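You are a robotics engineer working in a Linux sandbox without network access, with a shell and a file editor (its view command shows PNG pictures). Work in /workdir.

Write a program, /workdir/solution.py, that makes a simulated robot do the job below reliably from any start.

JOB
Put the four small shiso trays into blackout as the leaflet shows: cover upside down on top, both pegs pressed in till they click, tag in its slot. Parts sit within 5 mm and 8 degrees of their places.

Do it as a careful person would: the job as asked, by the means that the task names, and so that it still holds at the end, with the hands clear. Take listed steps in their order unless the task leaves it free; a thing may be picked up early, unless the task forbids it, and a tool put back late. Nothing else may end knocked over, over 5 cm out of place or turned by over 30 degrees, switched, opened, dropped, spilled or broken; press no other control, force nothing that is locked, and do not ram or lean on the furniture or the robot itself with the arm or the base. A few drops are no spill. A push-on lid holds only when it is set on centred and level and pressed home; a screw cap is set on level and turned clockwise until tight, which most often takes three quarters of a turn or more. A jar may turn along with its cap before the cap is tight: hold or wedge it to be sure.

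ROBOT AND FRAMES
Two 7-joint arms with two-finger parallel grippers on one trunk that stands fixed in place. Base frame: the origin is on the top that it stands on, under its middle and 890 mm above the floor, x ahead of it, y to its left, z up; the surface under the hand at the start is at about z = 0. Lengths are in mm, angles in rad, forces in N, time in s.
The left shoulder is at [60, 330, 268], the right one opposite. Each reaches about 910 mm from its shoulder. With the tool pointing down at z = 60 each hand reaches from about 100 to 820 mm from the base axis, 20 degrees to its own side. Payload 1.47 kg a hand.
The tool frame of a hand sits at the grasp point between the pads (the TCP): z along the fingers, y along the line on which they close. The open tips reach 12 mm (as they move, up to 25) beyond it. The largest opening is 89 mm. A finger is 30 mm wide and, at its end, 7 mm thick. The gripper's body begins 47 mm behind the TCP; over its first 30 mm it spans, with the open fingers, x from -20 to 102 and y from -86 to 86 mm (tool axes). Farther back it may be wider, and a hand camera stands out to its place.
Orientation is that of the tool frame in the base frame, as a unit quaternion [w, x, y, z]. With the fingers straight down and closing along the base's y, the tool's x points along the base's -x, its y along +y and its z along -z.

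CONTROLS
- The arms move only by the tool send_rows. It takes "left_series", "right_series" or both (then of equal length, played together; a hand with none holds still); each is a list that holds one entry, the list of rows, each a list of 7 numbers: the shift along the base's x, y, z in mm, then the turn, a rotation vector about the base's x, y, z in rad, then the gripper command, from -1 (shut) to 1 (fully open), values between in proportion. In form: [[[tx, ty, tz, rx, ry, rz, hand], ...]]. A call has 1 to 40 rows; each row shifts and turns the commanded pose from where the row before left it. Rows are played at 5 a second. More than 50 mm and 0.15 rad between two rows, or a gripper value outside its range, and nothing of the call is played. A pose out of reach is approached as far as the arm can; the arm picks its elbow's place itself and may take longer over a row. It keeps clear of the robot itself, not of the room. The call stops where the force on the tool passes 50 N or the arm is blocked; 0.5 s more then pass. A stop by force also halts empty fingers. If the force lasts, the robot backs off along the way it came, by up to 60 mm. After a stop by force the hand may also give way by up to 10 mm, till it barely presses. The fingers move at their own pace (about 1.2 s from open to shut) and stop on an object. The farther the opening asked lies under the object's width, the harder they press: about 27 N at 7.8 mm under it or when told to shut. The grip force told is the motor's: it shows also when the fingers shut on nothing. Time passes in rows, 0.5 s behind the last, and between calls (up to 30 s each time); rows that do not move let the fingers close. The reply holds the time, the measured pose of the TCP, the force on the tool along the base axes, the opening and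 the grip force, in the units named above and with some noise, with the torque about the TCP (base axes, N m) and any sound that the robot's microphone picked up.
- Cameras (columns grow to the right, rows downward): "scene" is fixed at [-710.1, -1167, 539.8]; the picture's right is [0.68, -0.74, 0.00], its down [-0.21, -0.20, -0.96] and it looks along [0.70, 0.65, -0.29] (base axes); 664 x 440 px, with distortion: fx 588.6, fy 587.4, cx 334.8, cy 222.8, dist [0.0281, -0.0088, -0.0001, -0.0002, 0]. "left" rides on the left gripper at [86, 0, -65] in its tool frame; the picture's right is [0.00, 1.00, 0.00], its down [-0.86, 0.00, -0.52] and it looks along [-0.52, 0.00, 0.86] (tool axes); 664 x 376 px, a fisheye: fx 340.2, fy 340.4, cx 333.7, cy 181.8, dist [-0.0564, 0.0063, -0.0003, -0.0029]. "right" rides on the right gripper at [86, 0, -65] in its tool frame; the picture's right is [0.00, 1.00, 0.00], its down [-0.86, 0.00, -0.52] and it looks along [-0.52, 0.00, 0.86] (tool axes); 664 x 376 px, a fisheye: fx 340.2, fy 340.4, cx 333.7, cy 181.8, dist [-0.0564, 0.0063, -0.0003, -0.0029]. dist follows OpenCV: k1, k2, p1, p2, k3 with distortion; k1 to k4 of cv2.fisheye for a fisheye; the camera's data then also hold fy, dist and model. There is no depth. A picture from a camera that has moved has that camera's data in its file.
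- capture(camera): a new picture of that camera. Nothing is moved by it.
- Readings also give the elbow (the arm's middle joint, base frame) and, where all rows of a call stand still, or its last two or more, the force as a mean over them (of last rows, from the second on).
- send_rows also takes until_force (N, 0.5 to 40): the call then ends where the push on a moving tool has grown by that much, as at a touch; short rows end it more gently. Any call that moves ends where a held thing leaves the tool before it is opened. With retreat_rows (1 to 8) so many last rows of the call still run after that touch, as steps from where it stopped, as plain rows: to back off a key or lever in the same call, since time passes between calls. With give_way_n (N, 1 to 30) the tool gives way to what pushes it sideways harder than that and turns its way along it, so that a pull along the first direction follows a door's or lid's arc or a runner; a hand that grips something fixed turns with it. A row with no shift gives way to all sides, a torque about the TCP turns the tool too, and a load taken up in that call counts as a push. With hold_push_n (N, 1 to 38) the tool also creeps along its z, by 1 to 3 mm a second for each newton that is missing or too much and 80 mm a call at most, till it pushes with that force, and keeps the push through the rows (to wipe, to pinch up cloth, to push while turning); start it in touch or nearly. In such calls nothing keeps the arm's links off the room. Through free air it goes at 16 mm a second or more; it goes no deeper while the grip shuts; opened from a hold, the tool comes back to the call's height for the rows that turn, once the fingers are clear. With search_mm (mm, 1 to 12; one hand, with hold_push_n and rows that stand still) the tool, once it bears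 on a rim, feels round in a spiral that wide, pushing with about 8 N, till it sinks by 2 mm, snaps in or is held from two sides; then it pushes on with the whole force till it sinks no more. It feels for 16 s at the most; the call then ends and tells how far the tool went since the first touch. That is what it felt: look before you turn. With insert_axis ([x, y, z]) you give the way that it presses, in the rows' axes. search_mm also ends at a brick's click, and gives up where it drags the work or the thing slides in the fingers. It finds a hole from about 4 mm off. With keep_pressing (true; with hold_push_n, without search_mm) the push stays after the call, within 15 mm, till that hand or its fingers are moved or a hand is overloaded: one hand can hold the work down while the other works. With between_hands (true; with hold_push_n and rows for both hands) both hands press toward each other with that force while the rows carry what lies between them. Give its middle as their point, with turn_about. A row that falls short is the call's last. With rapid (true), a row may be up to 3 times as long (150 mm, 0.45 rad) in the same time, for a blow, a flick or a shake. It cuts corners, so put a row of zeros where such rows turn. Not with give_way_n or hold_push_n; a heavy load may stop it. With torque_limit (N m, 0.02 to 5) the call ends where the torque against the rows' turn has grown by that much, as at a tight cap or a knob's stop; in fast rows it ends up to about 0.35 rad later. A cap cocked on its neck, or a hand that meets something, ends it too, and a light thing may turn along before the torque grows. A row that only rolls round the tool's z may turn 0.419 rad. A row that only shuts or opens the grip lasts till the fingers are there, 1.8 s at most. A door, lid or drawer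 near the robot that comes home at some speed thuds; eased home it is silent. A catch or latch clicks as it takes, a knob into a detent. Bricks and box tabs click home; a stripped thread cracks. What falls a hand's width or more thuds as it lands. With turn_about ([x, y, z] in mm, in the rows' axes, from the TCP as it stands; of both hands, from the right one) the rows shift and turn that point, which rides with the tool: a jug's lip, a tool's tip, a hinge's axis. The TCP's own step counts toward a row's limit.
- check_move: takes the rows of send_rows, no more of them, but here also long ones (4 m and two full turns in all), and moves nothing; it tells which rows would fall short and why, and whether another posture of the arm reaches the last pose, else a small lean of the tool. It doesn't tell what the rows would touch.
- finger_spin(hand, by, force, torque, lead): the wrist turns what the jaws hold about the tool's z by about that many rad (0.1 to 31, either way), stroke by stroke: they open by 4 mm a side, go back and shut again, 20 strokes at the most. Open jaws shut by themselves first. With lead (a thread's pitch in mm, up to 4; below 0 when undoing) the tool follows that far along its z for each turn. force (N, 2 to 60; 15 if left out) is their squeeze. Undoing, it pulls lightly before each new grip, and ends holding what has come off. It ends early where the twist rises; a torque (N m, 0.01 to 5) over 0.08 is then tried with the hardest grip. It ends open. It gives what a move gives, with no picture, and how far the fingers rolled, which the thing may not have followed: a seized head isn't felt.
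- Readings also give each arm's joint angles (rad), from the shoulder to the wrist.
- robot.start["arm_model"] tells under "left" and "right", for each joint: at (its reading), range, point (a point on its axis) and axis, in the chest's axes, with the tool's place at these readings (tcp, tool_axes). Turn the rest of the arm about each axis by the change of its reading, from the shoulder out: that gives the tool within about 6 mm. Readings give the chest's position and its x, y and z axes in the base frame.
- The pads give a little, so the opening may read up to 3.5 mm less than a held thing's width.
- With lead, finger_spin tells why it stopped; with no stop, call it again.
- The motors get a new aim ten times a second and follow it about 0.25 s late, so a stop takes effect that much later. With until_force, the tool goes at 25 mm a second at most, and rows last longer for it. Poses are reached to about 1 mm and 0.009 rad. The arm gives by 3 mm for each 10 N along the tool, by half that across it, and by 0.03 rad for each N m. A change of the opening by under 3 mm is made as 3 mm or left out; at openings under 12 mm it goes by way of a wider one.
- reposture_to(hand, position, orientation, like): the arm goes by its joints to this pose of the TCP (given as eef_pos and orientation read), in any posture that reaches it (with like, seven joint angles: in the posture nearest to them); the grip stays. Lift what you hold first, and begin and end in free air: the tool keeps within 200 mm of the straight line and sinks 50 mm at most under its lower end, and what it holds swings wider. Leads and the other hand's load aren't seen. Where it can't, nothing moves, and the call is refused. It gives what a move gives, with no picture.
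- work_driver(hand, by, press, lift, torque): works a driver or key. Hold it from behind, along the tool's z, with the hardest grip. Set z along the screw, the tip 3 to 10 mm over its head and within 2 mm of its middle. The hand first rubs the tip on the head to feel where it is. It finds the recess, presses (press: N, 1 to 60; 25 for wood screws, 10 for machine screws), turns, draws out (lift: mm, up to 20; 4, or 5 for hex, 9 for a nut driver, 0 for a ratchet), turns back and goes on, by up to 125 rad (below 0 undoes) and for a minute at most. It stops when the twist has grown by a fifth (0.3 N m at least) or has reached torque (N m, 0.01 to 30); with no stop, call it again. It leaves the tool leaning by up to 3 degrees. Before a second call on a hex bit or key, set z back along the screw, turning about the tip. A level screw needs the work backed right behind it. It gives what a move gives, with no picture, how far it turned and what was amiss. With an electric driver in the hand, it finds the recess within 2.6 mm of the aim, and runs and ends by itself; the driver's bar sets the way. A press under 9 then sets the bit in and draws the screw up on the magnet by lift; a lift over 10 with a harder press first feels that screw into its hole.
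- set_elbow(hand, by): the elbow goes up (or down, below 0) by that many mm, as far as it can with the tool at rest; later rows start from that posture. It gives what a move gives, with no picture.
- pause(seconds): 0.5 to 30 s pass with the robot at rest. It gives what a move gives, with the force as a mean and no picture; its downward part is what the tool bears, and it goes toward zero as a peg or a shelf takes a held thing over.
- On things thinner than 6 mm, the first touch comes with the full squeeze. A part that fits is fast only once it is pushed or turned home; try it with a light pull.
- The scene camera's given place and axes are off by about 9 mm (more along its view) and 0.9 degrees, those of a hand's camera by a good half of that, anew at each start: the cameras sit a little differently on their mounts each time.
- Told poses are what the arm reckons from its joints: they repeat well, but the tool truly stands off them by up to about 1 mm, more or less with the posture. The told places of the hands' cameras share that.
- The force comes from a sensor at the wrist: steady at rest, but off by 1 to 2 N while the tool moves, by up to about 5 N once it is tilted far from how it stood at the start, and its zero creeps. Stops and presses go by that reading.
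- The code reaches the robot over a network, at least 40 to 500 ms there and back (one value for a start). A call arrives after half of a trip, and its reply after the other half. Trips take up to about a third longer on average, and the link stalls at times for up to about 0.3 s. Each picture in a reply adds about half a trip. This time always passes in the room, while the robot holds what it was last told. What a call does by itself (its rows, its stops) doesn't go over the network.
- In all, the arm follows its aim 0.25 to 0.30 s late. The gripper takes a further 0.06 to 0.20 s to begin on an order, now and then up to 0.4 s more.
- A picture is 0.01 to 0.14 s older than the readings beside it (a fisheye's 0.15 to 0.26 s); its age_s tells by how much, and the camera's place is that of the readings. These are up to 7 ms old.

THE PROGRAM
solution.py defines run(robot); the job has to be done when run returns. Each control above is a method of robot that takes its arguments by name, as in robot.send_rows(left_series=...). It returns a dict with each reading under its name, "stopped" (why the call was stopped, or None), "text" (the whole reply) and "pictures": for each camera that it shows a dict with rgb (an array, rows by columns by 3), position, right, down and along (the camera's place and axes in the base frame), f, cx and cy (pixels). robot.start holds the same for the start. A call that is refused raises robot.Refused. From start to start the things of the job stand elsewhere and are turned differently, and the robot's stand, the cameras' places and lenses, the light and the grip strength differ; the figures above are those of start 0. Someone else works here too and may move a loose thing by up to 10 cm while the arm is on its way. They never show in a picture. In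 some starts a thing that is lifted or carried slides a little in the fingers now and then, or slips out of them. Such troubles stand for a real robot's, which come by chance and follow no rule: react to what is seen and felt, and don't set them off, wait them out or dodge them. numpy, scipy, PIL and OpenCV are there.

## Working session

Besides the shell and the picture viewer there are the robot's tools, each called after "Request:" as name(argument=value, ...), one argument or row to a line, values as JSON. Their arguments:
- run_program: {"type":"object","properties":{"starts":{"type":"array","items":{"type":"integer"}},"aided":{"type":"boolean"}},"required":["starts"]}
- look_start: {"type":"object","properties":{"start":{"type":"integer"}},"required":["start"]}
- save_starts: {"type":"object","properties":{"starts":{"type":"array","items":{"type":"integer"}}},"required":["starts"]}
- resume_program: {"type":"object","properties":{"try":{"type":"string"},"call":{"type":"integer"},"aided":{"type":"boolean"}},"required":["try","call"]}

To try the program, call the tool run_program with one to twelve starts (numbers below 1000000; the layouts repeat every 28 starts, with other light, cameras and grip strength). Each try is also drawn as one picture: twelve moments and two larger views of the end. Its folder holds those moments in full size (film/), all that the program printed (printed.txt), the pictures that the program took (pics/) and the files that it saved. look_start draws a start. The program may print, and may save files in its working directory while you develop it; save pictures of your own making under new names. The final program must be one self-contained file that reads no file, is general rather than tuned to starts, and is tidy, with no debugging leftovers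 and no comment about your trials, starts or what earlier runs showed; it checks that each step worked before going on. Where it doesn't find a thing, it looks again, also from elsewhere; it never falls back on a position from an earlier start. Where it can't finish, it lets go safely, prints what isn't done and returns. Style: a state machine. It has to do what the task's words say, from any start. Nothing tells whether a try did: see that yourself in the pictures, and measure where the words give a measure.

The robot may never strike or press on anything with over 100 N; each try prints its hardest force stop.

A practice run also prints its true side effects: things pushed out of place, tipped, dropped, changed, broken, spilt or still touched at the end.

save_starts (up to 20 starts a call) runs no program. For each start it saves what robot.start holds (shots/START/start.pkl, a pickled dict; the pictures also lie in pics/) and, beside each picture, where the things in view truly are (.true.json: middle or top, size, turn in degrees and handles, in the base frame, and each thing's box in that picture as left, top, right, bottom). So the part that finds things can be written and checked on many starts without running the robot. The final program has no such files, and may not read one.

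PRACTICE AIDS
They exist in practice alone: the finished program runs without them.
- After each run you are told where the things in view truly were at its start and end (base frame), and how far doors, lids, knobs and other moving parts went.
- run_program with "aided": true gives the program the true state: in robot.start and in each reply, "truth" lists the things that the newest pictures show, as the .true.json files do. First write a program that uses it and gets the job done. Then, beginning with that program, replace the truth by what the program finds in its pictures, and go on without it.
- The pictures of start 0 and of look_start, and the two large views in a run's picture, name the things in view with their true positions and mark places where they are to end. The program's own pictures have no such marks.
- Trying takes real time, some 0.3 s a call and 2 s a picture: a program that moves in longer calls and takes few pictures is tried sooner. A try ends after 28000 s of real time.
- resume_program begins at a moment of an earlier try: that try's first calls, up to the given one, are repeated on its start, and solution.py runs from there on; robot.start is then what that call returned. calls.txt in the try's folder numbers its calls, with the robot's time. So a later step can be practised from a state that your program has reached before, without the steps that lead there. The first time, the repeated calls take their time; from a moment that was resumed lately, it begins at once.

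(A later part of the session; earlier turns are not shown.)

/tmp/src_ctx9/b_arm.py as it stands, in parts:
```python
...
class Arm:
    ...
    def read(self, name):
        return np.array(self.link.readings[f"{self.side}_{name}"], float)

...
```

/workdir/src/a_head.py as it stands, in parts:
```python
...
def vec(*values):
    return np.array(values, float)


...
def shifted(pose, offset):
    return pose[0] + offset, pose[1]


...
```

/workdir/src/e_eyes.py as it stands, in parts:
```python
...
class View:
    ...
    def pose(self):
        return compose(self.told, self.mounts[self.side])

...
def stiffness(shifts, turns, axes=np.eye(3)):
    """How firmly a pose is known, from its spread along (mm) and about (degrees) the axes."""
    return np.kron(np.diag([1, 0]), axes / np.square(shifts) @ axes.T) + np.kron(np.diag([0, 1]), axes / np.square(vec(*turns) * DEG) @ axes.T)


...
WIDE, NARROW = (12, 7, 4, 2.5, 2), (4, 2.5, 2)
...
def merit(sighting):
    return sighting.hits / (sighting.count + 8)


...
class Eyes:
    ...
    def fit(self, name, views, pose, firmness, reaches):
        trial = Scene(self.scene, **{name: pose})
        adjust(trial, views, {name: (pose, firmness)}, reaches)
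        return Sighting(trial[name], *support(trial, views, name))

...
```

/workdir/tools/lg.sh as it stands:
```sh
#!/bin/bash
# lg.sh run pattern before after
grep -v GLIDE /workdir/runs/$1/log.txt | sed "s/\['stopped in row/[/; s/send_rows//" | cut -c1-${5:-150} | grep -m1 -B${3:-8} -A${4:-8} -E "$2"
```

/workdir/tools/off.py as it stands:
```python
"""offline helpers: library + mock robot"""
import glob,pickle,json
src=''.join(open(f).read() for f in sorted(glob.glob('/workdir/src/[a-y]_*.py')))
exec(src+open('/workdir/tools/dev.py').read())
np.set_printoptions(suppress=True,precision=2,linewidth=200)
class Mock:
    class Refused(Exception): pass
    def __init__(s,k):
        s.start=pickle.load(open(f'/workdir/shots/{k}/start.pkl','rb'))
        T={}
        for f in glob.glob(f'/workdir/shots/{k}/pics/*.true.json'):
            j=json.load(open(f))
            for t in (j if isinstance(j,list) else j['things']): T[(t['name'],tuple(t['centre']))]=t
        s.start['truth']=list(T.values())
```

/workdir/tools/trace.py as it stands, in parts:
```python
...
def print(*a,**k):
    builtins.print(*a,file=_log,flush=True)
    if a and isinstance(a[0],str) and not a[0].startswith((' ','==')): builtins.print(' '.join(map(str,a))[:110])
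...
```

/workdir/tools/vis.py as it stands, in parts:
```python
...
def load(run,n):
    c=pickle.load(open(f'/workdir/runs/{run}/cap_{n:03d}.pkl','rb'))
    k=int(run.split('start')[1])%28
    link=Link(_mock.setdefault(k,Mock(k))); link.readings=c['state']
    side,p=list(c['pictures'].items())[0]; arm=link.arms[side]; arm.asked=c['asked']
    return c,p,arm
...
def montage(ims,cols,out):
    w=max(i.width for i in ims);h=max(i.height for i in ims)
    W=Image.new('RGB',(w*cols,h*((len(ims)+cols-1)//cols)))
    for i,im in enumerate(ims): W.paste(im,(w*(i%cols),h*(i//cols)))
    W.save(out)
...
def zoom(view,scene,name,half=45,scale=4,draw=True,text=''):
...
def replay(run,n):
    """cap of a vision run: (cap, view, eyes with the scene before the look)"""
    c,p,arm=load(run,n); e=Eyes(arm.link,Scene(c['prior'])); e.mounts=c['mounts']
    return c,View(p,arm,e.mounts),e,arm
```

Request:
run_program(
  starts=[56,57,58,59,60,61,62,63,64,65,66,67],
  aided=true,
)

```text
start 56: the program ran to its end; ended at 733 s after 463 calls; force stops 0; side effects: none; picture: runs/044_start56/film.png
truly, at the start (base frame, mm): square watering tray middle [326.0, -191.0, 28.0], turned -90.0 degrees; small shiso tray middle [280.0, 184.0, 40.0], turned -91.0 degrees; small shiso tray middle [418.0, 44.0, 40.0], turned 0.0 degrees; small shiso tray middle [280.0, 44.0, 40.0], turned 91.0 degrees; small shiso tray middle [479.0, 182.0, 40.0], turned 108.0 degrees; square cover tray middle [295.0, -588.0, 28.0], turned -157.0 degrees; crop tag middle [182.0, 189.0, 37.0], turned -90.0 degrees; rim peg middle [185.0, -7.0, 17.0], turned 174.0 degrees; rim peg middle [209.0, 110.0, 17.0], turned -83.0 degrees; blackout leaflet middle [595.0, -203.0, 133.0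], turned -91.0 degrees; misting bottle trigger middle [269.0, 358.0, 184.0], turned to -0.0 degrees (shut 0.0, open 20.0); tray work board middle [319.0, -211.0, 17.0], turned -90.0 degrees; misting bottle middle [239.0, 363.0, 114.0], turned 170.0 degrees
truly, at the end (base frame, mm): square watering tray middle [329.0, -192.0, 28.0], turned -90.0 degrees; square cover tray middle [337.0, -191.0, 68.0], turned 90.0 degrees; crop tag middle [206.0, -193.0, 51.0], turned 90.0 degrees; rim peg middle [336.0, -58.0, 54.0], turned 75.0 degrees; rim peg middle [338.0, -325.0, 54.0], turned -98.0 degrees
truly, parts that move: misting bottle trigger turns from 0 (shut) to 20 (open) degrees: -0 at the start, -0 to -0 on the way, -0 at the end
The blackout set is complete.

start 57: the program ran to its end; ended at 695 s after 466 calls; force stops 0; side effects: none; picture: runs/044_start57/film.png
truly, at the start (base frame, mm): square watering tray middle [331.0, -180.0, 28.0], turned -90.0 degrees; small shiso tray middle [285.0, 195.0, 40.0], turned -91.0 degrees; small shiso tray middle [423.0, 55.0, 40.0], turned 0.0 degrees; small shiso tray middle [285.0, 55.0, 40.0], turned 91.0 degrees; small shiso tray middle [499.0, 314.0, 32.0], turned 169.0 degrees; square cover tray middle [284.0, -564.0, 28.0], turned -22.0 degrees; crop tag middle [187.0, 200.0, 37.0], turned -90.0 degrees; rim peg middle [171.0, 19.0, 17.0], turned 17.0 degrees; rim peg middle [185.0, 145.0, 17.0], turned 152.0 degrees; misting bottle trigger middle [269.0, 358.0, 184.0], turned to -0.0 degrees (shut 0.0, open 20.0); blackout leaflet middle [595.0, -200.0, 133.0], turned -90.0 degrees; misting bottle middle [239.0, 363.0, 114.0], turned 170.0 degrees; tray work board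 middle [325.0, -200.0, 17.0], turned -90.0 degrees
truly, at the end (base frame, mm): square watering tray middle [333.0, -180.0, 28.0], turned -90.0 degrees; small shiso tray middle [287.0, -124.0, 46.0], turned 0.0 degrees; small shiso tray middle [396.0, -235.0, 46.0], turned 90.0 degrees; small shiso tray middle [287.0, -234.0, 46.0], turned 180.0 degrees; square cover tray middle [342.0, -180.0, 68.0], turned 90.0 degrees; crop tag middle [210.0, -179.0, 51.0], turned 90.0 degrees; rim peg middle [342.0, -46.0, 54.0], turned 82.0 degrees; rim peg middle [341.0, -314.0, 54.0], turned -68.0 degrees
truly, parts that move: misting bottle trigger turns from 0 (shut) to 20 (open) degrees: -0 at the start, -0 to -0 on the way, -0 at the end
seat_pot: the fingers missed blue, 0 mm apart
The blackout set is complete.

start 58: the program ran to its end; ended at 631 s after 402 calls; force stops 0; side effects: none; picture: runs/044_start58/film.png
truly, at the start (base frame, mm): square watering tray middle [325.0, -123.0, 28.0], turned -91.0 degrees; small shiso tray middle [342.0, 289.0, 40.0], turned 4.0 degrees; small shiso tray middle [420.0, 111.0, 40.0], turned -1.0 degrees; small shiso tray middle [282.0, 113.0, 40.0], turned 90.0 degrees; small shiso tray middle [501.0, 285.0, 38.0], turned 14.0 degrees; square cover tray middle [369.0, -530.0, 28.0], turned -180.0 degrees; crop tag middle [186.0, 259.0, 37.0], turned -91.0 degrees; rim peg middle [185.0, 174.0, 29.0], turned -91.0 degrees; rim peg middle [148.0, 121.0, 9.0], turned -179.0 degrees; misting bottle trigger middle [269.0, 408.0, 184.0], turned to -0.0 degrees (shut 0.0, open 20.0); blackout leaflet middle [595.0, -150.0, 133.0], turned -90.0 degrees; tray work board middle [318.0, -143.0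, 17.0], turned -91.0 degrees; misting bottle middle [239.0, 413.0, 114.0], turned 170.0 degrees
truly, at the end (base frame, mm): square watering tray middle [326.0, -122.0, 28.0], turned -91.0 degrees; small shiso tray middle [390.0, -69.0, 46.0], turned -1.0 degrees; small shiso tray middle [280.0, -66.0, 46.0], turned -1.0 degrees; small shiso tray middle [389.0, -179.0, 46.0], turned 89.0 degrees; small shiso tray middle [279.0, -176.0, 46.0], turned -2.0 degrees; square cover tray middle [335.0, -122.0, 68.0], turned -91.0 degrees; crop tag middle [203.0, -119.0, 51.0], turned 89.0 degrees; rim peg middle [331.0, -256.0, 54.0], turned 83.0 degrees; rim peg middle [337.0, 12.0, 54.0], turned 63.0 degrees; misting bottle middle [239.0, 413.0, 114.0], turned 170.0 degrees
truly, parts that move: misting bottle trigger turns from 0 (shut) to 20 (open) degrees: -0 at the start, -0 to -0 on the way, -0 at the end
The blackout set is complete.

start 59: the program ran to its end; ended at 667 s after 397 calls; force stops 0; side effects: none; picture: runs/044_start59/film.png
truly, at the start (base frame, mm): square watering tray middle [331.0, -180.0, 28.0], turned -90.0 degrees; small shiso tray middle [285.0, 215.0, 40.0], turned -76.0 degrees; small shiso tray middle [423.0, 55.0, 40.0], turned 0.0 degrees; small shiso tray middle [285.0, 55.0, 40.0], turned 91.0 degrees; small shiso tray middle [463.0, 320.0, 32.0], turned -106.0 degrees; square cover tray middle [276.0, -580.0, 28.0], turned 89.0 degrees; crop tag middle [187.0, 200.0, 37.0], turned -90.0 degrees; rim peg middle [187.0, 115.0, 29.0], turned -90.0 degrees; rim peg middle [187.0, 55.0, 29.0], turned -90.0 degrees; misting bottle trigger middle [269.0, 358.0, 184.0], turned to -0.0 degrees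 (shut 0.0, open 20.0); misting bottle middle [239.0, 363.0, 114.0], turned 170.0 degrees; blackout leaflet middle [600.0, -198.0, 133.0], turned -89.0 degrees; tray work board middle [325.0, -200.0, 17.0], turned -90.0 degrees
truly, at the end (base frame, mm): square watering tray middle [332.0, -180.0, 28.0], turned -90.0 degrees; small shiso tray middle [396.0, -126.0, 46.0], turned -91.0 degrees; small shiso tray middle [286.0, -126.0, 46.0], turned -1.0 degrees; small shiso tray middle [395.0, -235.0, 46.0], turned 90.0 degrees; small shiso tray middle [286.0, -236.0, 46.0], turned -90.0 degrees; square cover tray middle [341.0, -181.0, 68.0], turned -90.0 degrees; crop tag middle [210.0, -180.0, 51.0], turned 90.0 degrees; rim peg middle [340.0, -315.0, 54.0], turned -122.0 degrees; rim peg middle [342.0, -47.0, 54.0], turned -117.0 degrees
truly, parts that move: misting bottle trigger turns from 0 (shut) to 20 (open) degrees: -0 at the start, -0 to -0 on the way, -0 at the end
The blackout set is complete.

start 60: the program ran to its end; ended at 723 s after 474 calls; force stops 0; side effects: none; picture: runs/044_start60/film.png
truly, at the start (base frame, mm): square watering tray middle [318.0, -75.0, 28.0], turned 8.0 degrees; small shiso tray middle [350.0, 305.0, 40.0], turned 71.0 degrees; small shiso tray middle [423.0, 155.0, 40.0], turned 0.0 degrees; small shiso tray middle [285.0, 155.0, 40.0], turned 91.0 degrees; small shiso tray middle [503.0, 331.0, 37.0], turned -6.0 degrees; square cover tray middle [307.0, -485.0, 28.0], turned -161.0 degrees; crop tag middle [187.0, 300.0, 37.0], turned -90.0 degrees; rim peg middle [187.0, 215.0, 29.0], turned -90.0 degrees; rim peg middle [187.0, 117.0, 17.0], turned -106.0 degrees; misting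 bottle trigger middle [269.0, 458.0, 184.0], turned to -0.0 degrees (shut 0.0, open 20.0); blackout leaflet middle [595.0, -100.0, 133.0], turned -90.0 degrees; misting bottle middle [239.0, 463.0, 114.0], turned 170.0 degrees; tray work board middle [325.0, -100.0, 17.0], turned -90.0 degrees
truly, at the end (base frame, mm): square watering tray middle [318.0, -74.0, 28.0], turned 8.0 degrees; small shiso tray middle [255.0, -19.0, 46.0], turned 98.0 degrees; square cover tray middle [316.0, -65.0, 68.0], turned -171.0 degrees; crop tag middle [337.0, -195.0, 51.0], turned 9.0 degrees; rim peg middle [184.0, -85.0, 54.0], turned -174.0 degrees; rim peg middle [449.0, -46.0, 54.0], turned -93.0 degrees; misting bottle trigger middle [269.0, 458.0, 184.0], turned to -0.0 degrees (shut 0.0, open 20.0); misting bottle middle [239.0, 463.0, 114.0], turned 170.0 degrees
truly, parts that move: misting bottle trigger turns from 0 (shut) to 20 (open) degrees: -0 at the start, -0 to -0 on the way, -0 at the end
The blackout set is complete.

start 61: the program ran to its end; ended at 775 s after 460 calls; force stops 0; side effects: none; picture: runs/044_start61/film.png
truly, at the start (base frame, mm): square watering tray middle [324.0, -210.0, 28.0], turned 86.0 degrees; small shiso tray middle [285.0, 195.0, 40.0], turned -91.0 degrees; small shiso tray middle [471.0, 101.0, 40.0], turned 161.0 degrees; small shiso tray middle [295.0, 38.0, 40.0], turned -176.0 degrees; small shiso tray middle [579.0, 274.0, 32.0], turned 165.0 degrees; square cover tray middle [313.0, -570.0, 28.0], turned 92.0 degrees; crop tag middle [187.0, 200.0, 37.0], turned -90.0 degrees; rim peg middle [187.0, 115.0, 29.0], turned -90.0 degrees; rim peg middle [208.0, 53.0, 17.0], turned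 169.0 degrees; blackout leaflet middle [602.0, -206.0, 133.0], turned -89.0 degrees; misting bottle trigger middle [269.0, 358.0, 184.0], turned to -0.0 degrees (shut 0.0, open 20.0); tray work board middle [325.0, -200.0, 17.0], turned -90.0 degrees; misting bottle middle [239.0, 363.0, 114.0], turned 170.0 degrees
truly, at the end (base frame, mm): square watering tray middle [326.0, -204.0, 28.0], turned 86.0 degrees; square cover tray middle [318.0, -203.0, 68.0], turned -94.0 degrees; crop tag middle [448.0, -212.0, 51.0], turned -94.0 degrees; rim peg middle [308.0, -337.0, 54.0], turned -121.0 degrees; rim peg middle [328.0, -70.0, 54.0], turned 87.0 degrees
truly, parts that move: misting bottle trigger turns from 0 (shut) to 20 (open) degrees: -0 at the start, -0 to -0 on the way, -0 at the end
The blackout set is complete.

start 62: the program ran to its end; ended at 732 s after 444 calls; force stops 0; side effects: none; picture: runs/044_start62/film.png
truly, at the start (base frame, mm): square watering tray middle [291.0, -102.0, 28.0], turned -165.0 degrees; small shiso tray middle [285.0, 295.0, 40.0], turned -91.0 degrees; small shiso tray middle [467.0, 177.0, 40.0], turned 1.0 degrees; small shiso tray middle [285.0, 155.0, 40.0], turned 91.0 degrees; small shiso tray middle [472.0, 336.0, 40.0], turned 60.0 degrees; square cover tray middle [320.0, -503.0, 28.0], turned -150.0 degrees; crop tag middle [187.0, 300.0, 37.0], turned -90.0 degrees; rim peg middle [187.0, 215.0, 29.0], turned -90.0 degrees; rim peg middle [178.0, 115.0, 17.0], turned 158.0 degrees; misting bottle trigger middle [269.0, 458.0, 184.0], turned to -0.0 degrees (shut 0.0, open 20.0); misting bottle middle [239.0, 463.0, 114.0], turned 170.0 degrees; blackout leaflet middle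 [595.0, -100.0, 133.0], turned -90.0 degrees; tray work board middle [325.0, -100.0, 17.0], turned -90.0 degrees
truly, at the end (base frame, mm): square watering tray middle [291.0, -101.0, 28.0], turned -165.0 degrees; square cover tray middle [294.0, -109.0, 68.0], turned 15.0 degrees; crop tag middle [260.0, 17.0, 51.0], turned 15.0 degrees; rim peg middle [164.0, -144.0, 55.0], turned 8.0 degrees; rim peg middle [423.0, -75.0, 54.0], turned 29.0 degrees; misting bottle trigger middle [269.0, 458.0, 184.0], turned to -0.0 degrees (shut 0.0, open 20.0); misting bottle middle [239.0, 463.0, 114.0], turned 170.0 degrees
truly, parts that move: misting bottle trigger turns from 0 (shut) to 20 (open) degrees: -0 at the start, -0 to -0 on the way, -0 at the end
The blackout set is complete.

start 63: the program ran to its end; ended at 720 s after 472 calls; force stops 0; side effects: none; picture: runs/044_start63/film.png
truly, at the start (base frame, mm): square watering tray middle [261.0, 65.0, 28.0], turned -166.0 degrees; small shiso tray middle [290.0, 517.0, 40.0], turned -100.0 degrees; small shiso tray middle [417.0, 348.0, 40.0], turned -1.0 degrees; small shiso tray middle [279.0, 351.0, 40.0], turned 90.0 degrees; small shiso tray middle [474.0, 543.0, 40.0], turned -31.0 degrees; square cover tray middle [287.0, -300.0, 28.0], turned -97.0 degrees; crop tag middle [184.0, 498.0, 37.0], turned -91.0 degrees; rim peg middle [182.0, 413.0, 29.0], turned -91.0 degrees; rim peg middle [192.0, 254.0, 17.0], turned 109.0 degrees; misting bottle trigger middle [269.0, 658.0, 184.0], turned to -0.0 degrees (shut 0.0, open 20.0); blackout leaflet middle [595.0, 100.0, 133.0], turned -90.0 degrees; misting bottle middle [239.0, 663.0, 114.0], turned 170.0 degrees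; tray work board middle [313.0, 95.0, 17.0], turned -91.0 degrees
truly, at the end (base frame, mm): square watering tray middle [262.0, 64.0, 28.0], turned -167.0 degrees; square cover tray middle [264.0, 55.0, 68.0], turned -167.0 degrees; crop tag middle [234.0, 184.0, 51.0], turned -167.0 degrees; rim peg middle [133.0, 25.0, 54.0], turned 160.0 degrees; rim peg middle [394.0, 86.0, 54.0], turned 76.0 degrees; misting bottle trigger middle [269.0, 658.0, 184.0], turned to -0.0 degrees (shut 0.0, open 20.0); misting bottle middle [239.0, 663.0, 114.0], turned 170.0 degrees
truly, parts that move: misting bottle trigger turns from 0 (shut) to 20 (open) degrees: -0 at the start, -0 to -0 on the way, -0 at the end
The blackout set is complete.

start 64: the program ran to its end; ended at 934 s after 498 calls; force stops 0; side effects: none; picture: runs/044_start64/film.png
truly, at the start (base frame, mm): square watering tray middle [324.0, -214.0, 28.0], turned -90.0 degrees; small shiso tray middle [314.0, 197.0, 40.0], turned -88.0 degrees; small shiso tray middle [415.0, 21.0, 40.0], turned 0.0 degrees; small shiso tray middle [277.0, 21.0, 40.0], turned 91.0 degrees; small shiso tray middle [467.0, 221.0, 40.0], turned 92.0 degrees; square cover tray middle [318.0, -603.0, 28.0], turned -75.0 degrees; crop tag middle [179.0, 166.0, 37.0], turned -90.0 degrees; rim peg middle [208.0, 42.0, 17.0], turned -177.0 degrees; rim peg middle [191.0, -12.0, 17.0], turned -62.0 degrees; misting bottle trigger middle [269.0, 358.0, 184.0], turned to -0.0 degrees (shut 0.0, open 20.0); tray work board middle [318.0, -234.0, 17.0], turned -90.0 degrees; misting bottle middle [239.0, 363.0, 114.0], turned 170.0 degrees; blackout leaflet middle [597.0, -290.0, 133.0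], turned -89.0 degrees
truly, at the end (base frame, mm): square watering tray middle [325.0, -214.0, 28.0], turned -90.0 degrees; square cover tray middle [335.0, -214.0, 68.0], turned 90.0 degrees; crop tag middle [203.0, -214.0, 51.0], turned 90.0 degrees; rim peg middle [335.0, -347.0, 54.0], turned -84.0 degrees; rim peg middle [334.0, -80.0, 55.0], turned 112.0 degrees
truly, parts that move: misting bottle trigger turns from 0 (shut) to 20 (open) degrees: -0 at the start, -0 to -0 on the way, -0 at the end
The blackout set is complete.

start 65: the program ran to its end; ended at 796 s after 453 calls; force stops 0; side effects: none; picture: runs/044_start65/film.png
truly, at the start (base frame, mm): square watering tray middle [331.0, -180.0, 28.0], turned -90.0 degrees; small shiso tray middle [285.0, 195.0, 40.0], turned -91.0 degrees; small shiso tray middle [423.0, 55.0, 40.0], turned 0.0 degrees; small shiso tray middle [285.0, 55.0, 40.0], turned 91.0 degrees; small shiso tray middle [545.0, 220.0, 32.0], turned 85.0 degrees; square cover tray middle [259.0, -502.0, 28.0], turned -179.0 degrees; crop tag middle [187.0, 200.0, 37.0], turned -90.0 degrees; rim peg middle [187.0, 55.0, 29.0], turned 15.0 degrees; rim peg middle [170.0, -84.0, 17.0], turned -179.0 degrees; blackout leaflet middle [595.0, -200.0, 133.0], turned -90.0 degrees; misting bottle trigger middle [269.0, 358.0, 184.0], turned to -0.0 degrees (shut 0.0, open 20.0); tray work board middle [325.0, -200.0, 17.0], turned -90.0 degrees; misting bottle middle [239.0, 363.0, 114.0], turned 170.0 degrees
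truly, at the end (base frame, mm): square watering tray middle [332.0, -180.0, 28.0], turned -90.0 degrees; square cover tray middle [341.0, -179.0, 68.0], turned -90.0 degrees; crop tag middle [210.0, -181.0, 51.0], turned 91.0 degrees; rim peg middle [341.0, -314.0, 54.0], turned -46.0 degrees; rim peg middle [340.0, -46.0, 54.0], turned 98.0 degrees
truly, parts that move: misting bottle trigger turns from 0 (shut) to 20 (open) degrees: -0 at the start, -0 to -0 on the way, -0 at the end
The blackout set is complete.

start 66: the program ran to its end; ended at 767 s after 478 calls; force stops 0; side effects: none; picture: runs/044_start66/film.png
truly, at the start (base frame, mm): square watering tray middle [331.0, -180.0, 28.0], turned -90.0 degrees; small shiso tray middle [285.0, 195.0, 40.0], turned -91.0 degrees; small shiso tray middle [423.0, 55.0, 40.0], turned 0.0 degrees; small shiso tray middle [262.0, 68.0, 40.0], turned 176.0 degrees; small shiso tray middle [427.0, 268.0, 39.0], turned -85.0 degrees; square cover tray middle [379.0, -572.0, 28.0], turned 179.0 degrees; crop tag middle [187.0, 200.0, 37.0], turned -90.0 degrees; rim peg middle [176.0, 2.0, 17.0], turned 95.0 degrees; rim peg middle [171.0, -142.0, 17.0], turned -128.0 degrees; misting bottle trigger middle [269.0, 358.0, 184.0], turned to -0.0 degrees (shut 0.0, open 20.0); tray work board middle [325.0, -200.0, 17.0], turned -90.0 degrees; blackout leaflet middle [595.0, -200.0, 133.0], turned -90.0 degrees; misting bottle middle [239.0, 363.0, 114.0], turned 170.0 degrees
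truly, at the end (base frame, mm): square watering tray middle [331.0, -179.0, 28.0], turned -91.0 degrees; square cover tray middle [340.0, -179.0, 68.0], turned 89.0 degrees; crop tag middle [209.0, -179.0, 51.0], turned 90.0 degrees; rim peg middle [341.0, -45.0, 54.0], turned 98.0 degrees; rim peg middle [339.0, -313.0, 54.0], turned -80.0 degrees
truly, parts that move: misting bottle trigger turns from 0 (shut) to 20 (open) degrees: -0 at the start, -0 to -0 on the way, -0 at the end
The blackout set is complete.

start 67: the program ran to its end; ended at 996 s after 547 calls; force stops 0; side effects: none; picture: runs/044_start67/film.png
truly, at the start (base frame, mm): square watering tray middle [331.0, -180.0, 28.0], turned -90.0 degrees; small shiso tray middle [285.0, 195.0, 40.0], turned -91.0 degrees; small shiso tray middle [423.0, 55.0, 40.0], turned 0.0 degrees; small shiso tray middle [285.0, 55.0, 40.0], turned 91.0 degrees; small shiso tray middle [422.0, 270.0, 38.0], turned 14.0 degrees; square cover tray middle [298.0, -580.0, 28.0], turned -70.0 degrees; crop tag middle [187.0, 200.0, 37.0], turned -90.0 degrees; rim peg middle [187.0, 115.0, 29.0], turned -90.0 degrees; rim peg middle [187.0, 55.0, 29.0], turned -90.0 degrees; misting bottle trigger middle [269.0, 358.0, 184.0], turned to -0.0 degrees (shut 0.0, open 20.0); misting bottle middle [239.0, 363.0, 114.0], turned 170.0 degrees; tray work board middle [325.0, -200.0, 17.0], turned -90.0 degrees; blackout leaflet middle [604.0, -219.0, 133.0], turned -90.0 degrees
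truly, at the end (base frame, mm): square watering tray middle [334.0, -175.0, 28.0], turned -89.0 degrees; square cover tray middle [343.0, -175.0, 68.0], turned 90.0 degrees; crop tag middle [211.0, -177.0, 51.0], turned 90.0 degrees; rim peg middle [344.0, -309.0, 54.0], turned -79.0 degrees; rim peg middle [341.0, -41.0, 54.0], turned -93.0 degrees
truly, parts that move: misting bottle trigger turns from 0 (shut) to 20 (open) degrees: -0 at the start, -0 to -0 on the way, -0 at the end
seat_pot: stopped in row 6 (right hand): the held thing left the tool; the commanded pose is now the measured 
seat_pot: stopped in row 6 (right hand): the held thing left the tool; the commanded pose is now the measured 
peg_to_tray: peg 1 does not find its hole
The blackout set is complete.
```

```bash
cd /workdir && python3 /tmp/seekstat.py 44; tools/lg.sh 044_start67 'does not find' 62 3 | grep -v -E "^ +(left|right) +[0-9.]+ \[" | cut -c1-130; grep -h "found.*bottle" runs/044*/log.txt | cut -c1-70
```

```text
044_start56 tilt 32 [0.3, 1.0, -0.2] yaw90 | 5.1/1 | 1.8/-2T 4.2/-2T => z62 t3
044_start56 tilt 32 [-0.0, -1.7, 0.4] yaw-90 | 5.1/-0 | -1.5/0T 5.1/0T => z61 t4
044_start57 tilt 32 [0.5, 1.2, -0.2] yaw90 | 5.0/0 | 1.7/-2T 3.8/-2T => z62 t2
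044_start57 tilt 45 [-0.3, 0.4, -0.0] yaw-90 | 4.7/-0 | 0.2/1T 4.7/-0T => z62 t2
044_start58 tilt 0 [-0.1, -0.8, 0.7] yaw179 | 4.9/-0 | 5.2/-0T => z60 t1
044_start58 tilt 45 [-0.4, -0.2, -0.4] yaw90 | 4.2/-0 | 0.8/1T 6.0/2 => z61 t2
044_start59 tilt 0 [0.3, 0.1, 0.4] yaw-30 | 4.1/1 | -0.2/1T -1.8/4T -0.3/2T -0.1/1T 4.5/-0T => z62 t2
044_start59 tilt 0 [-0.3, 0.5, -0.1] yaw-30 | 4.3/-0T | 2.1/-2T 5.7/0T => z61 t1
044_start60 tilt 0 [-0.0, 0.4, -0.3] yaw-82 | 5.1/0 | -0.9/0T 5.8/0T => z61 t2
044_start60 tilt 0 [0.8, 0.2, 0.6] yaw-82 | 5.3/0 | 1.8/-2T 0.0/2T -1.0/1T 5.1/1T => z61 t4
044_start61 tilt 0 [-0.5, 0.8, -0.2] yaw-34 | 4.8/-0 | 3.6/-1T 2.4/-0T 0.0/1T 1.9/-2T 4.8/-1T => z61 t1
044_start61 tilt 45 [1.1, -0.3, 0.0] yaw86 | 5.0/-0 | -0.2/-0T -1.1/1T 1.6/-4T 2.2/-1T -0.1/-1T 2.3/-2T 1.9/-4T 4.0/-4T => z62 t3
044_start62 tilt 0 [-0.7, -0.2, -0.0] yaw105 | 5.5/0 | 0.3/2T 1.8/-2T -1.3/0T 3.8/1T => z62 t6
044_start62 tilt 32 [0.3, 0.8, -1.7] yaw55 | 4.9/-1 | 6.4/0 => z61 t5
044_start63 tilt 45 [-0.3, 0.4, -0.4] yaw-106 | 4.7/1 | 1.0/2T 1.0/1T 3.2/-2T 6.2/-2T => z61 t2
044_start63 tilt 45 [0.6, -0.8, -0.0] yaw54 | 6.9/-1 | 0.5/1T 1.9/-0T 0.7/1T 1.6/2T 1.0/1T -0.1/0T 5.7/-3T => z62 t4
044_start64 tilt 32 [-0.8, 1.0, -0.8] yaw90 | 5.4/0 | 0.6/2T 3.0/-0T 6.0/-0T => z61 t2
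044_start64 tilt 45 [-0.7, 0.7, 0.6] yaw-90 | 5.4/-0 | 1.6/-2T 5.0/-2T => z62 t3
044_start65 tilt 0 [-0.9, 0.2, -0.1] yaw-60 | 4.4/-0 | 0.6/1T 5.7/-0T => z60 t0
044_start65 tilt 45 [-0.2, -0.5, -0.2] yaw90 | 5.5/-1T | -0.8/-0T -0.1/-1T 6.8/0T => z60 t2
044_start66 tilt 32 [-0.0, -0.4, -1.2] yaw90 | 4.8/0 | 1.2/2T 6.3/1T => z61 t2
044_start66 tilt 32 [-0.4, -1.3, -0.6] yaw-90 | 5.5/2 | 2.4/-2T 0.1/1T 2.7/-1T 6.8/1T => z61 t3
044_start67 tilt 0 [0.4, -8.0, -2.8] yaw180 | 3.5/0T | -2.3/-0T -2.3/0T -2.5/1T -2.3/1T -2.3/0T -2.6/0T -2.5/0T -2.7/1T -2.4/2T -2.3/2T -2.5/0T -2.3/1T -2.3/-0T -2.3/1T -2.4/0T 2.6/1T => 
044_start67 tilt 0 [0.2, -1.6, -1.1] yaw0 | 5.6/-0 | -0.5/1T 6.2/-2T => z61 t3
044_start67 tilt 0 [0.2, -0.1, 0.8] yaw0 | 4.6/0 | 1.1/-2T 5.2/-0T => z61 t1
   see 33  orange [287.0, -125.1, 14.0] yaw 180 tilt 0 ERR [1.0, -0.1, -0.5] ttilt 0 moved 0.6
   see 33  blue [286.6, -235.7, 14.0] yaw 180 tilt 0 ERR [0.6, -0.7, -0.5] ttilt 0 moved 1.3
   see 33  purple [396.7, -125.7, 14.0] yaw 180 tilt 0 ERR [1.7, -0.7, -0.5] ttilt 0 moved 0.9
   see 33  pink [395.8, -236.0, 14.0] yaw -1 tilt 0 ERR [1.8, -1.0, -0.5] ttilt 0 moved 1.3
== lay_cover cover 472.3
   plan right 2.8 tilt 55 args [1.0, 0.52, 0.0, 0.96, -1.0, 0.0, 0.0, 0.0]
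   see 34  cover [298.4, -580.9, 48.0] yaw -160 tilt 0 ERR [0.4, -0.9, 0.0] ttilt 0 moved 0.0
       right 5 505.5 [348.2, -716.9, 60.2] F [-0.2, 0.3, -0.2] w 39.6 []
== gauge_hang cover 521.7
       right 3 524.4 [341.6, -305.6, 299.6] F [0.2, 0.2, 0.1] w 25.5 [ 9 (right hand): TOUCH']
    hang -0.6926629570825582
       right 4 535.8 [342.2, -41.7, 73.0] F [-0.8, 0.4, 0.5] w 25.9 [ 6 (right hand): TOUCH']
   plan right 0.3 tilt 25 args [4.71, 0.0]
   see 35  cover [341.1, -181.7, 48.0] yaw 179 tilt 180 ERR [0.1, -0.7, -0.0] ttilt 180 moved 6.0
   plan right 0.3 tilt 25 args [4.71, 0.87]
   see 36  tray [340.7, -177.7, 48.0] yaw -180 tilt 0 ERR [0.7, -1.7, -0.0] ttilt 0 moved 3.3
   see 36  cover [341.0, -181.9, 48.0] yaw 179 tilt 180 ERR [0.0, -0.9, -0.0] ttilt 180 moved 0.2
   plan right 0.2 tilt 25 args [5.5, 0.0]
   see 37  tray [340.7, -176.9, 48.0] yaw 180 tilt 0 ERR [0.7, -0.9, -0.0] ttilt 0 moved 0.8
   see 37  cover [341.1, -182.0, 48.0] yaw 179 tilt 180 ERR [0.1, -1.0, -0.0] ttilt 180 moved 0.1
== place_peg peg 1 568.1
== peg_to_tray peg 1 568.1
   plan right 0.7 tilt 0 args [1.0, 1.57]
   see 38  peg 1 [187.6, 114.7, 28.9] yaw -3 tilt 0 ERR [0.6, -0.3, -0.1] ttilt 0 moved 0.2
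       right 5 588.0 [187.4, 114.7, 56.9] F [0.2, 0.0, -0.2] w 26.3 []
   plan right 0.7 tilt 0 args [1.0, 0.0]
   see 39  tray [340.6, -177.0, 48.0] yaw -180 tilt 0 ERR [0.6, -1.0, -0.0] ttilt 0 moved 0.1
   see 39  cover [340.5, -181.3, 48.0] yaw 179 tilt 180 ERR [-0.5, -0.3, -0.0] ttilt 180 moved 0.9
   see 39  peg 1 [340.4, -311.0, 127.2] yaw 180 tilt 0 ERR [0.4, -8.0, -2.8] ttilt 1 moved 0.0
== seek peg 1 598.4 [ 339.07 -315.13   99.48]
       right 3 603.0 [339.0, -314.7, 101.9] F [0.0, 0.1, -0.2] w 17.0 []
       right 5 608.3 [339.0, -314.9, 96.0] F [-0.2, 0.0, 0.4] w 17.0 [ 6 (right hand): TOUCH']
== seek peg 1 610.1 [ 340.56 -310.8    93.48]
       right 5 614.7 [340.9, -311.0, 95.8] F [-0.1, -0.1, -0.1] w 17.0 [ 3 (right hand): TOUCH']
       right 5 620.8 [343.5, -311.0, 95.8] F [0.0, 0.6, 0.2] w 17.0 [ 3 (right hand): TOUCH']
       right 5 627.0 [341.2, -307.8, 96.0] F [0.6, -0.1, 1.0] w 17.0 [ 3 (right hand): TOUCH']
       right 5 633.1 [338.9, -308.5, 95.8] F [0.0, 0.2, 0.8] w 17.0 [ 3 (right hand): TOUCH']
       right 5 639.2 [337.8, -310.5, 95.8] F [0.5, 0.6, 0.5] w 17.0 [ 3 (right hand): TOUCH']
       right 5 645.4 [339.6, -313.1, 96.1] F [0.0, 0.1, 0.3] w 17.0 [ 3 (right hand): TOUCH']
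       right 5 651.5 [341.8, -312.8, 96.0] F [0.3, 0.0, 0.3] w 17.0 [ 3 (right hand): TOUCH']
       right 5 657.7 [345.4, -310.1, 96.2] F [0.6, 0.0, 0.8] w 17.0 [ 3 (right hand): TOUCH']
       right 5 663.7 [342.7, -306.9, 95.9] F [-0.3, -0.3, 1.9] w 17.0 [ 3 (right hand): TOUCH']
       right 5 669.9 [340.0, -306.0, 95.8] F [-0.3, 0.0, 1.5] w 17.0 [ 3 (right hand): TOUCH']
       right 5 676.0 [337.8, -307.2, 96.0] F [0.3, 0.3, 0.3] w 17.0 [ 3 (right hand): TOUCH']
       right 5 682.1 [336.0, -309.0, 95.8] F [0.5, -0.2, 0.7] w 17.0 [ 3 (right hand): TOUCH']
       right 5 688.2 [336.4, -312.4, 95.8] F [0.1, 0.4, -0.2] w 17.0 [ 3 (right hand): TOUCH']
       right 5 694.3 [338.3, -314.9, 95.8] F [-0.6, 0.2, 1.2] w 17.0 [ 3 (right hand): TOUCH']
       right 5 700.2 [341.0, -314.9, 95.9] F [0.3, -0.1, 0.3] w 17.0 [ 2 (right hand): TOUCH']
       right 5 706.8 [343.4, -313.7, 90.9] F [0.1, 0.0, 0.6] w 17.0 [ 5 (right hand): TOUCH']
peg_to_tray: peg 1 does not find its hole
== recover peg 1 708.3
       right 4 721.3 [187.1, 114.3, 71.0] F [-0.7, 0.2, 0.6] w 17.0 [ 13 (right hand): TOUCH']
   plan right 0.1 tilt 25 args [1.57, 0.0]
   found 10 True 0.71 298 bottle [239.3, 363.1, 0.0] yaw 170 tilt 0
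   found 10 True 0.62 298 bottle [240.6, 363.8, 0.0] yaw 170 tilt 0
   found 10 True 0.73 321 bottle [240.0, 413.7, -0.0] yaw 170 tilt 0
   found 10 True 0.73 305 bottle [240.2, 363.0, -0.0] yaw 170 tilt 0
   found 10 True 0.68 322 bottle [240.1, 463.9, -0.0] yaw 170 tilt 0
   found 10 True 0.62 297 bottle [240.9, 363.4, -0.0] yaw 170 tilt 0
   found 10 True 0.69 333 bottle [239.2, 464.0, -0.0] yaw 170 tilt 0
   found 10 True 0.62 146 bottle [239.4, 664.1, -0.0] yaw 169 tilt 0
   found 10 True 0.73 304 bottle [239.4, 364.8, -0.0] yaw 170 tilt 0
   found 10 True 0.63 290 bottle [241.2, 362.9, -0.0] yaw 169 tilt 0
   found 10 True 0.65 300 bottle [239.2, 363.5, -0.0] yaw 170 tilt 0
   found 10 True 0.73 302 bottle [240.4, 363.1, 0.0] yaw 170 tilt 0
```

```bash
cd /workdir && cat > /tmp/t67.py <<'E'
exec(open('/workdir/tools/vis.py').read())
import glob
ims=[]
for d in sorted(glob.glob('runs/04[0124]_start*')):
    run=d[5:]
    for f in sorted(glob.glob(d+'/cap_*.pkl')):
        c=pickle.load(open(f,'rb'))
        if not c['held'] or c['held']=='tag': continue
        c,v,e,arm=replay(run,int(f[-7:-4])); n=c['held']; pr=e.scene[n]; ax=arm.pose[1]
        T=[t for t in c['truth'] if ('peg' if 'peg' in n else 'shiso') in t['name']]
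        if not T: continue
        mid=lambda p:p[0]+p[1][:,2]*(0 if 'peg' in n else 32)
        t=min(T,key=lambda t:np.linalg.norm(t['centre']-mid(pr)))
        s=e.fit(n,[v],pr,stiffness((2, 0.7, 2), (1.5, 6, 1.5), ax), WIDE)
        e0,e1=(np.array(t['centre'])-mid(pr))@ax,(mid(s.pose)-t['centre'])
        if np.linalg.norm(e0)>3 or np.linalg.norm(e1)>2.5 or merit(s)<.6:
            print(run,f[-7:-4],n,'slide(tool)',e0.round(1),'world',(ax@e0).round(1),'tilt',t['tilt'],'err',e1.round(1),'merit',round(merit(s),2),s.count)
            if 'peg' in n: e.scene[n]=s.pose; ims.append(zoom(v,e.scene,n,half=80,scale=2,text=run))
montage(ims[:8],4,'view/m.png')
E
python3 /tmp/t67.py
```

```text
040_start36 019 blue slide(tool) [-0.1  1.8  4.3] world [-1.5  1.  -4.3] tilt 3 err [-0.1 -0.6  1.1] merit 0.87 193
040_start36 025 pink slide(tool) [ 0.5 -0.5  2.9] world [-0.7  0.2 -2.9] tilt 2 err [ 0.1 -0.4  0.9] merit 0.82 189
040_start36 051 peg 2 slide(tool) [-0.4 -0.4  0.2] world [0.4 0.4 0.1] tilt 1 err [-0.3  0.5 -1. ] merit 0.57 64
040_start36 054 peg 2 slide(tool) [-3.9  0.1  6.8] world [-0.1  3.9 -6.8] tilt 1 err [ 0.2 -2.3  2.5] merit 0.61 41
041_start40 035 peg 2 slide(tool) [-0.6  0.7  2.9] world [ 0.5  0.7 -2.9] tilt 1 err [-0.5 -0.6  1.1] merit 0.74 42
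041_start41 023 blue slide(tool) [-0.2 -0.5  5.3] world [-0.5 -0.1 -5.3] tilt 1 err [0.3 1.  0.4] merit 0.9 187
041_start41 045 peg 1 slide(tool) [ 0.2 -0.5  4. ] world [-1.5 -2.6 -2.7] tilt 2 err [1.3 2.1 0.4] merit 0.68 50
042_start44 025 purple slide(tool) [0.  0.9 9.3] world [ 0.2 -0.9 -9.3] tilt 0 err [0.5 0.7 0.7] merit 0.81 197
042_start45 036 peg 1 slide(tool) [-1.8 -0.2  3.6] world [ 0.8  3.7 -1.2] tilt 1 err [-1.1 -0.2  0. ] merit 0.78 72
042_start45 053 peg 2 slide(tool) [-1.4 -0.4  5.6] world [ 1.2  4.9 -3. ] tilt 2 err [-1.  -1.7 -0.2] merit 0.71 77
042_start46 025 pink slide(tool) [-0.5  3.4  3.3] world [-1.5  3.1 -3.3] tilt 6 err [0.5 0.1 0.3] merit 0.83 191
042_start48 020 blue slide(tool) [ 1.4 -0.1  3.7] world [ 1.4  0.  -3.7] tilt 2 err [-1.3 -1.6  1. ] merit 0.8 190
042_start48 023 purple slide(tool) [-0.1 -3.1  2.5] world [ 1.5  2.7 -2.5] tilt 4 err [-0.6 -1.7  0.9] merit 0.78 187
042_start48 034 peg 2 slide(tool) [-1.4 -0.4  3. ] world [-0.4 -1.4 -3. ] tilt 0 err [ 0.6  0.8 -0.1] merit 0.77 44
042_start51 019 blue slide(tool) [-2.3  2.9  2.3] world [-0.5 -3.6 -2.3] tilt 4 err [ 1.   1.6 -0.2] merit 0.79 187
042_start53 030 purple slide(tool) [1.  2.4 4.4] world [ 2.6 -0.4 -4.4] tilt 5 err [-0.5 -0.3  1.2] merit 0.73 189
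042_start54 019 blue slide(tool) [ 1.  -1.5  3.1] world [ 1.5 -1.1 -3.1] tilt 4 err [-0.   0.7  0.5] merit 0.83 188
044_start56 021 blue slide(tool) [ 0.6 -0.5  3.1] world [ 0.3  0.7 -3.1] tilt 0 err [ 0.4 -0.   0.4] merit 0.85 165
044_start56 024 purple slide(tool) [0.5 0.1 3.4] world [-0.2  0.5 -3.4] tilt 1 err [-0.5  0.7  0.8] merit 0.89 185
044_start59 027 pink slide(tool) [1.5 0.4 1. ] world [ 0.4  1.5 -1. ] tilt 0 err [ 0.4 -0.1  2.6] merit 0.62 188
044_start62 041 peg 1 slide(tool) [-1.   0.4  0.1] world [-0.2 -1.   0.5] tilt 1 err [ 0.3  0.8 -1.7] merit 0.58 64
044_start63 035 peg 2 slide(tool) [-1.1 -0.6 -0.6] world [0.7 0.1 1.2] tilt 1 err [-0.3  0.4 -0.4] merit 0.58 75
044_start63 043 peg 1 slide(tool) [ 0.2 -1.  -0.2] world [-0.6  0.8  0. ] tilt 1 err [ 0.6 -0.8 -0.3] merit 0.2 2
044_start66 021 blue slide(tool) [-1.8 -2.3  1.4] world [ 2.7 -1.1 -1.4] tilt 5 err [-0.9 -0.1  0.1] merit 0.88 187
044_start66 027 pink slide(tool) [ 0.1 -0.9  4.1] world [-0.1 -0.9 -4.1] tilt 3 err [-0.3 -0.1  0. ] merit 0.81 190
044_start66 037 peg 1 slide(tool) [-3.9  0.3 -1.7] world [ 0.3 -2.5  3.5] tilt 1 err [-0.  -0.4 -1.2] merit 0.73 62
044_start67 039 peg 1 slide(tool) [-8.   0.4 -2.8] world [-0.4  8.   2.8] tilt 1 err [  0.4 -10.   -5.1] merit 0.06 41
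044_start67 042 peg 1 slide(tool) [ 2.8  0.2 -4.3] world [0.2 2.8 4.3] tilt 3 err [ 0.2 -1.6 -1.1] merit 0.75 44
```

View /workdir/view/m.png

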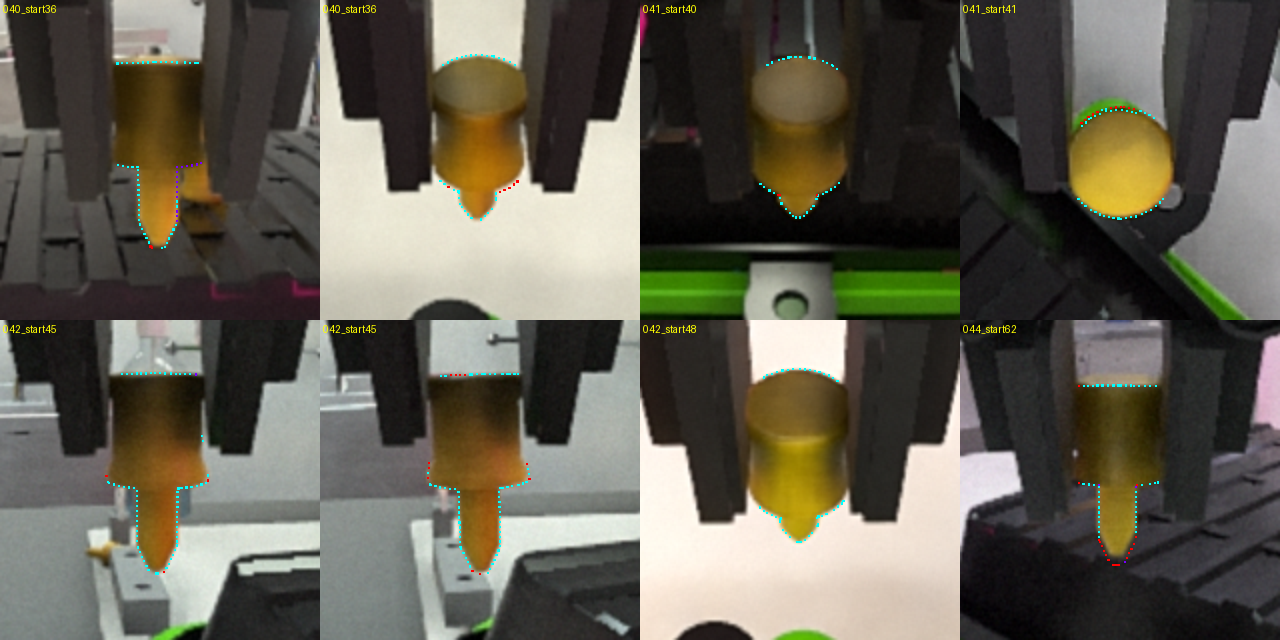

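```bash
cd /workdir && cat > /tmp/t68.py <<'E'
exec(open('/workdir/tools/vis.py').read())
import glob
data=[]
for d in sorted(glob.glob('runs/04[0124]_start*')):
    run=d[5:]
    for f in sorted(glob.glob(d+'/cap_*.pkl')):
        c=pickle.load(open(f,'rb'))
        if not c['held'] or 'peg' not in c['held']: continue
        c,v,e,arm=replay(run,int(f[-7:-4])); n=c['held']; pr=e.scene[n]; ax=arm.pose[1]
        T=[t for t in c['truth'] if 'peg' in t['name']]
        if T: data.append((run,v,e,n,pr,ax,min(T,key=lambda t:np.linalg.norm(t['centre']-pr[0]))))
def test(label,f):
    E=np.array([f(e,n,v,pr,ax)[0]-t['centre'] for run,v,e,n,pr,ax,t in data]); d=np.linalg.norm(E,axis=1)
    print(label,'rms',np.sqrt((E**2).mean(0)).round(2),'med',np.median(d).round(2),'worst',np.sort(d)[-6:].round(1))
def one(e,n,v,pr,ax,s=2,r=6): return e.fit(n,[v],pr,stiffness((s, 0.7, s), (1.5, r, 1.5), ax), WIDE)
def multi(e,n,v,pr,ax,s=2,r=6,bonus=.1):
    first=one(e,n,v,pr,ax,s,r)
    rest=max((one(e,n,v,shifted(pr,ax@vec(x,0,z)*6),ax,s,r) for x,z in((1,0),(-1,0),(0,1),(0,-1))),key=merit)
    return rest if merit(rest)>merit(first)+bonus else first
test('one',lambda *a:one(*a).pose)
for s,r,b in ((2,6,.1),(2,6,.03),(3,6,.05),(3,3,.05),(5,3,.05),(5,2,.05),(3,1.5,.05)): test(f'multi {s} {r} {b}',lambda *a:multi(*a,s,r,b).pose)
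print('true tilts',np.bincount([int(t['tilt']) for *_,t in data]))
E
python3 /tmp/t68.py
```

```text
one rms [0.61 1.45 0.9 ] med 0.93 worst [ 2.   2.1  2.1  2.5  3.4 11.3]
multi 2 6 0.1 rms [0.6  0.73 0.6 ] med 0.92 worst [1.9 2.  2.  2.1 2.1 2.5]
multi 2 6 0.03 rms [0.67 1.13 0.8 ] med 0.95 worst [2.5 2.9 3.6 3.6 4.2 5.1]
multi 3 6 0.05 rms [0.64 0.92 0.69] med 0.9 worst [2.1 2.2 2.5 3.  3.3 4.6]
multi 3 3 0.05 rms [0.72 0.93 0.71] med 0.88 worst [2.3 2.4 2.4 3.2 4.2 4.3]
multi 5 3 0.05 rms [0.79 1.28 0.86] med 0.92 worst [3.5 3.6 4.1 4.6 4.9 6.8]
multi 5 2 0.05 rms [0.86 1.37 0.89] med 0.92 worst [3.4 4.  4.4 5.1 6.  6.8]
multi 3 1.5 0.05 rms [0.8  1.08 0.78] med 0.88 worst [2.4 2.6 3.  3.1 4.7 6.8]
true tilts [16 31 15  5  0  1]
```

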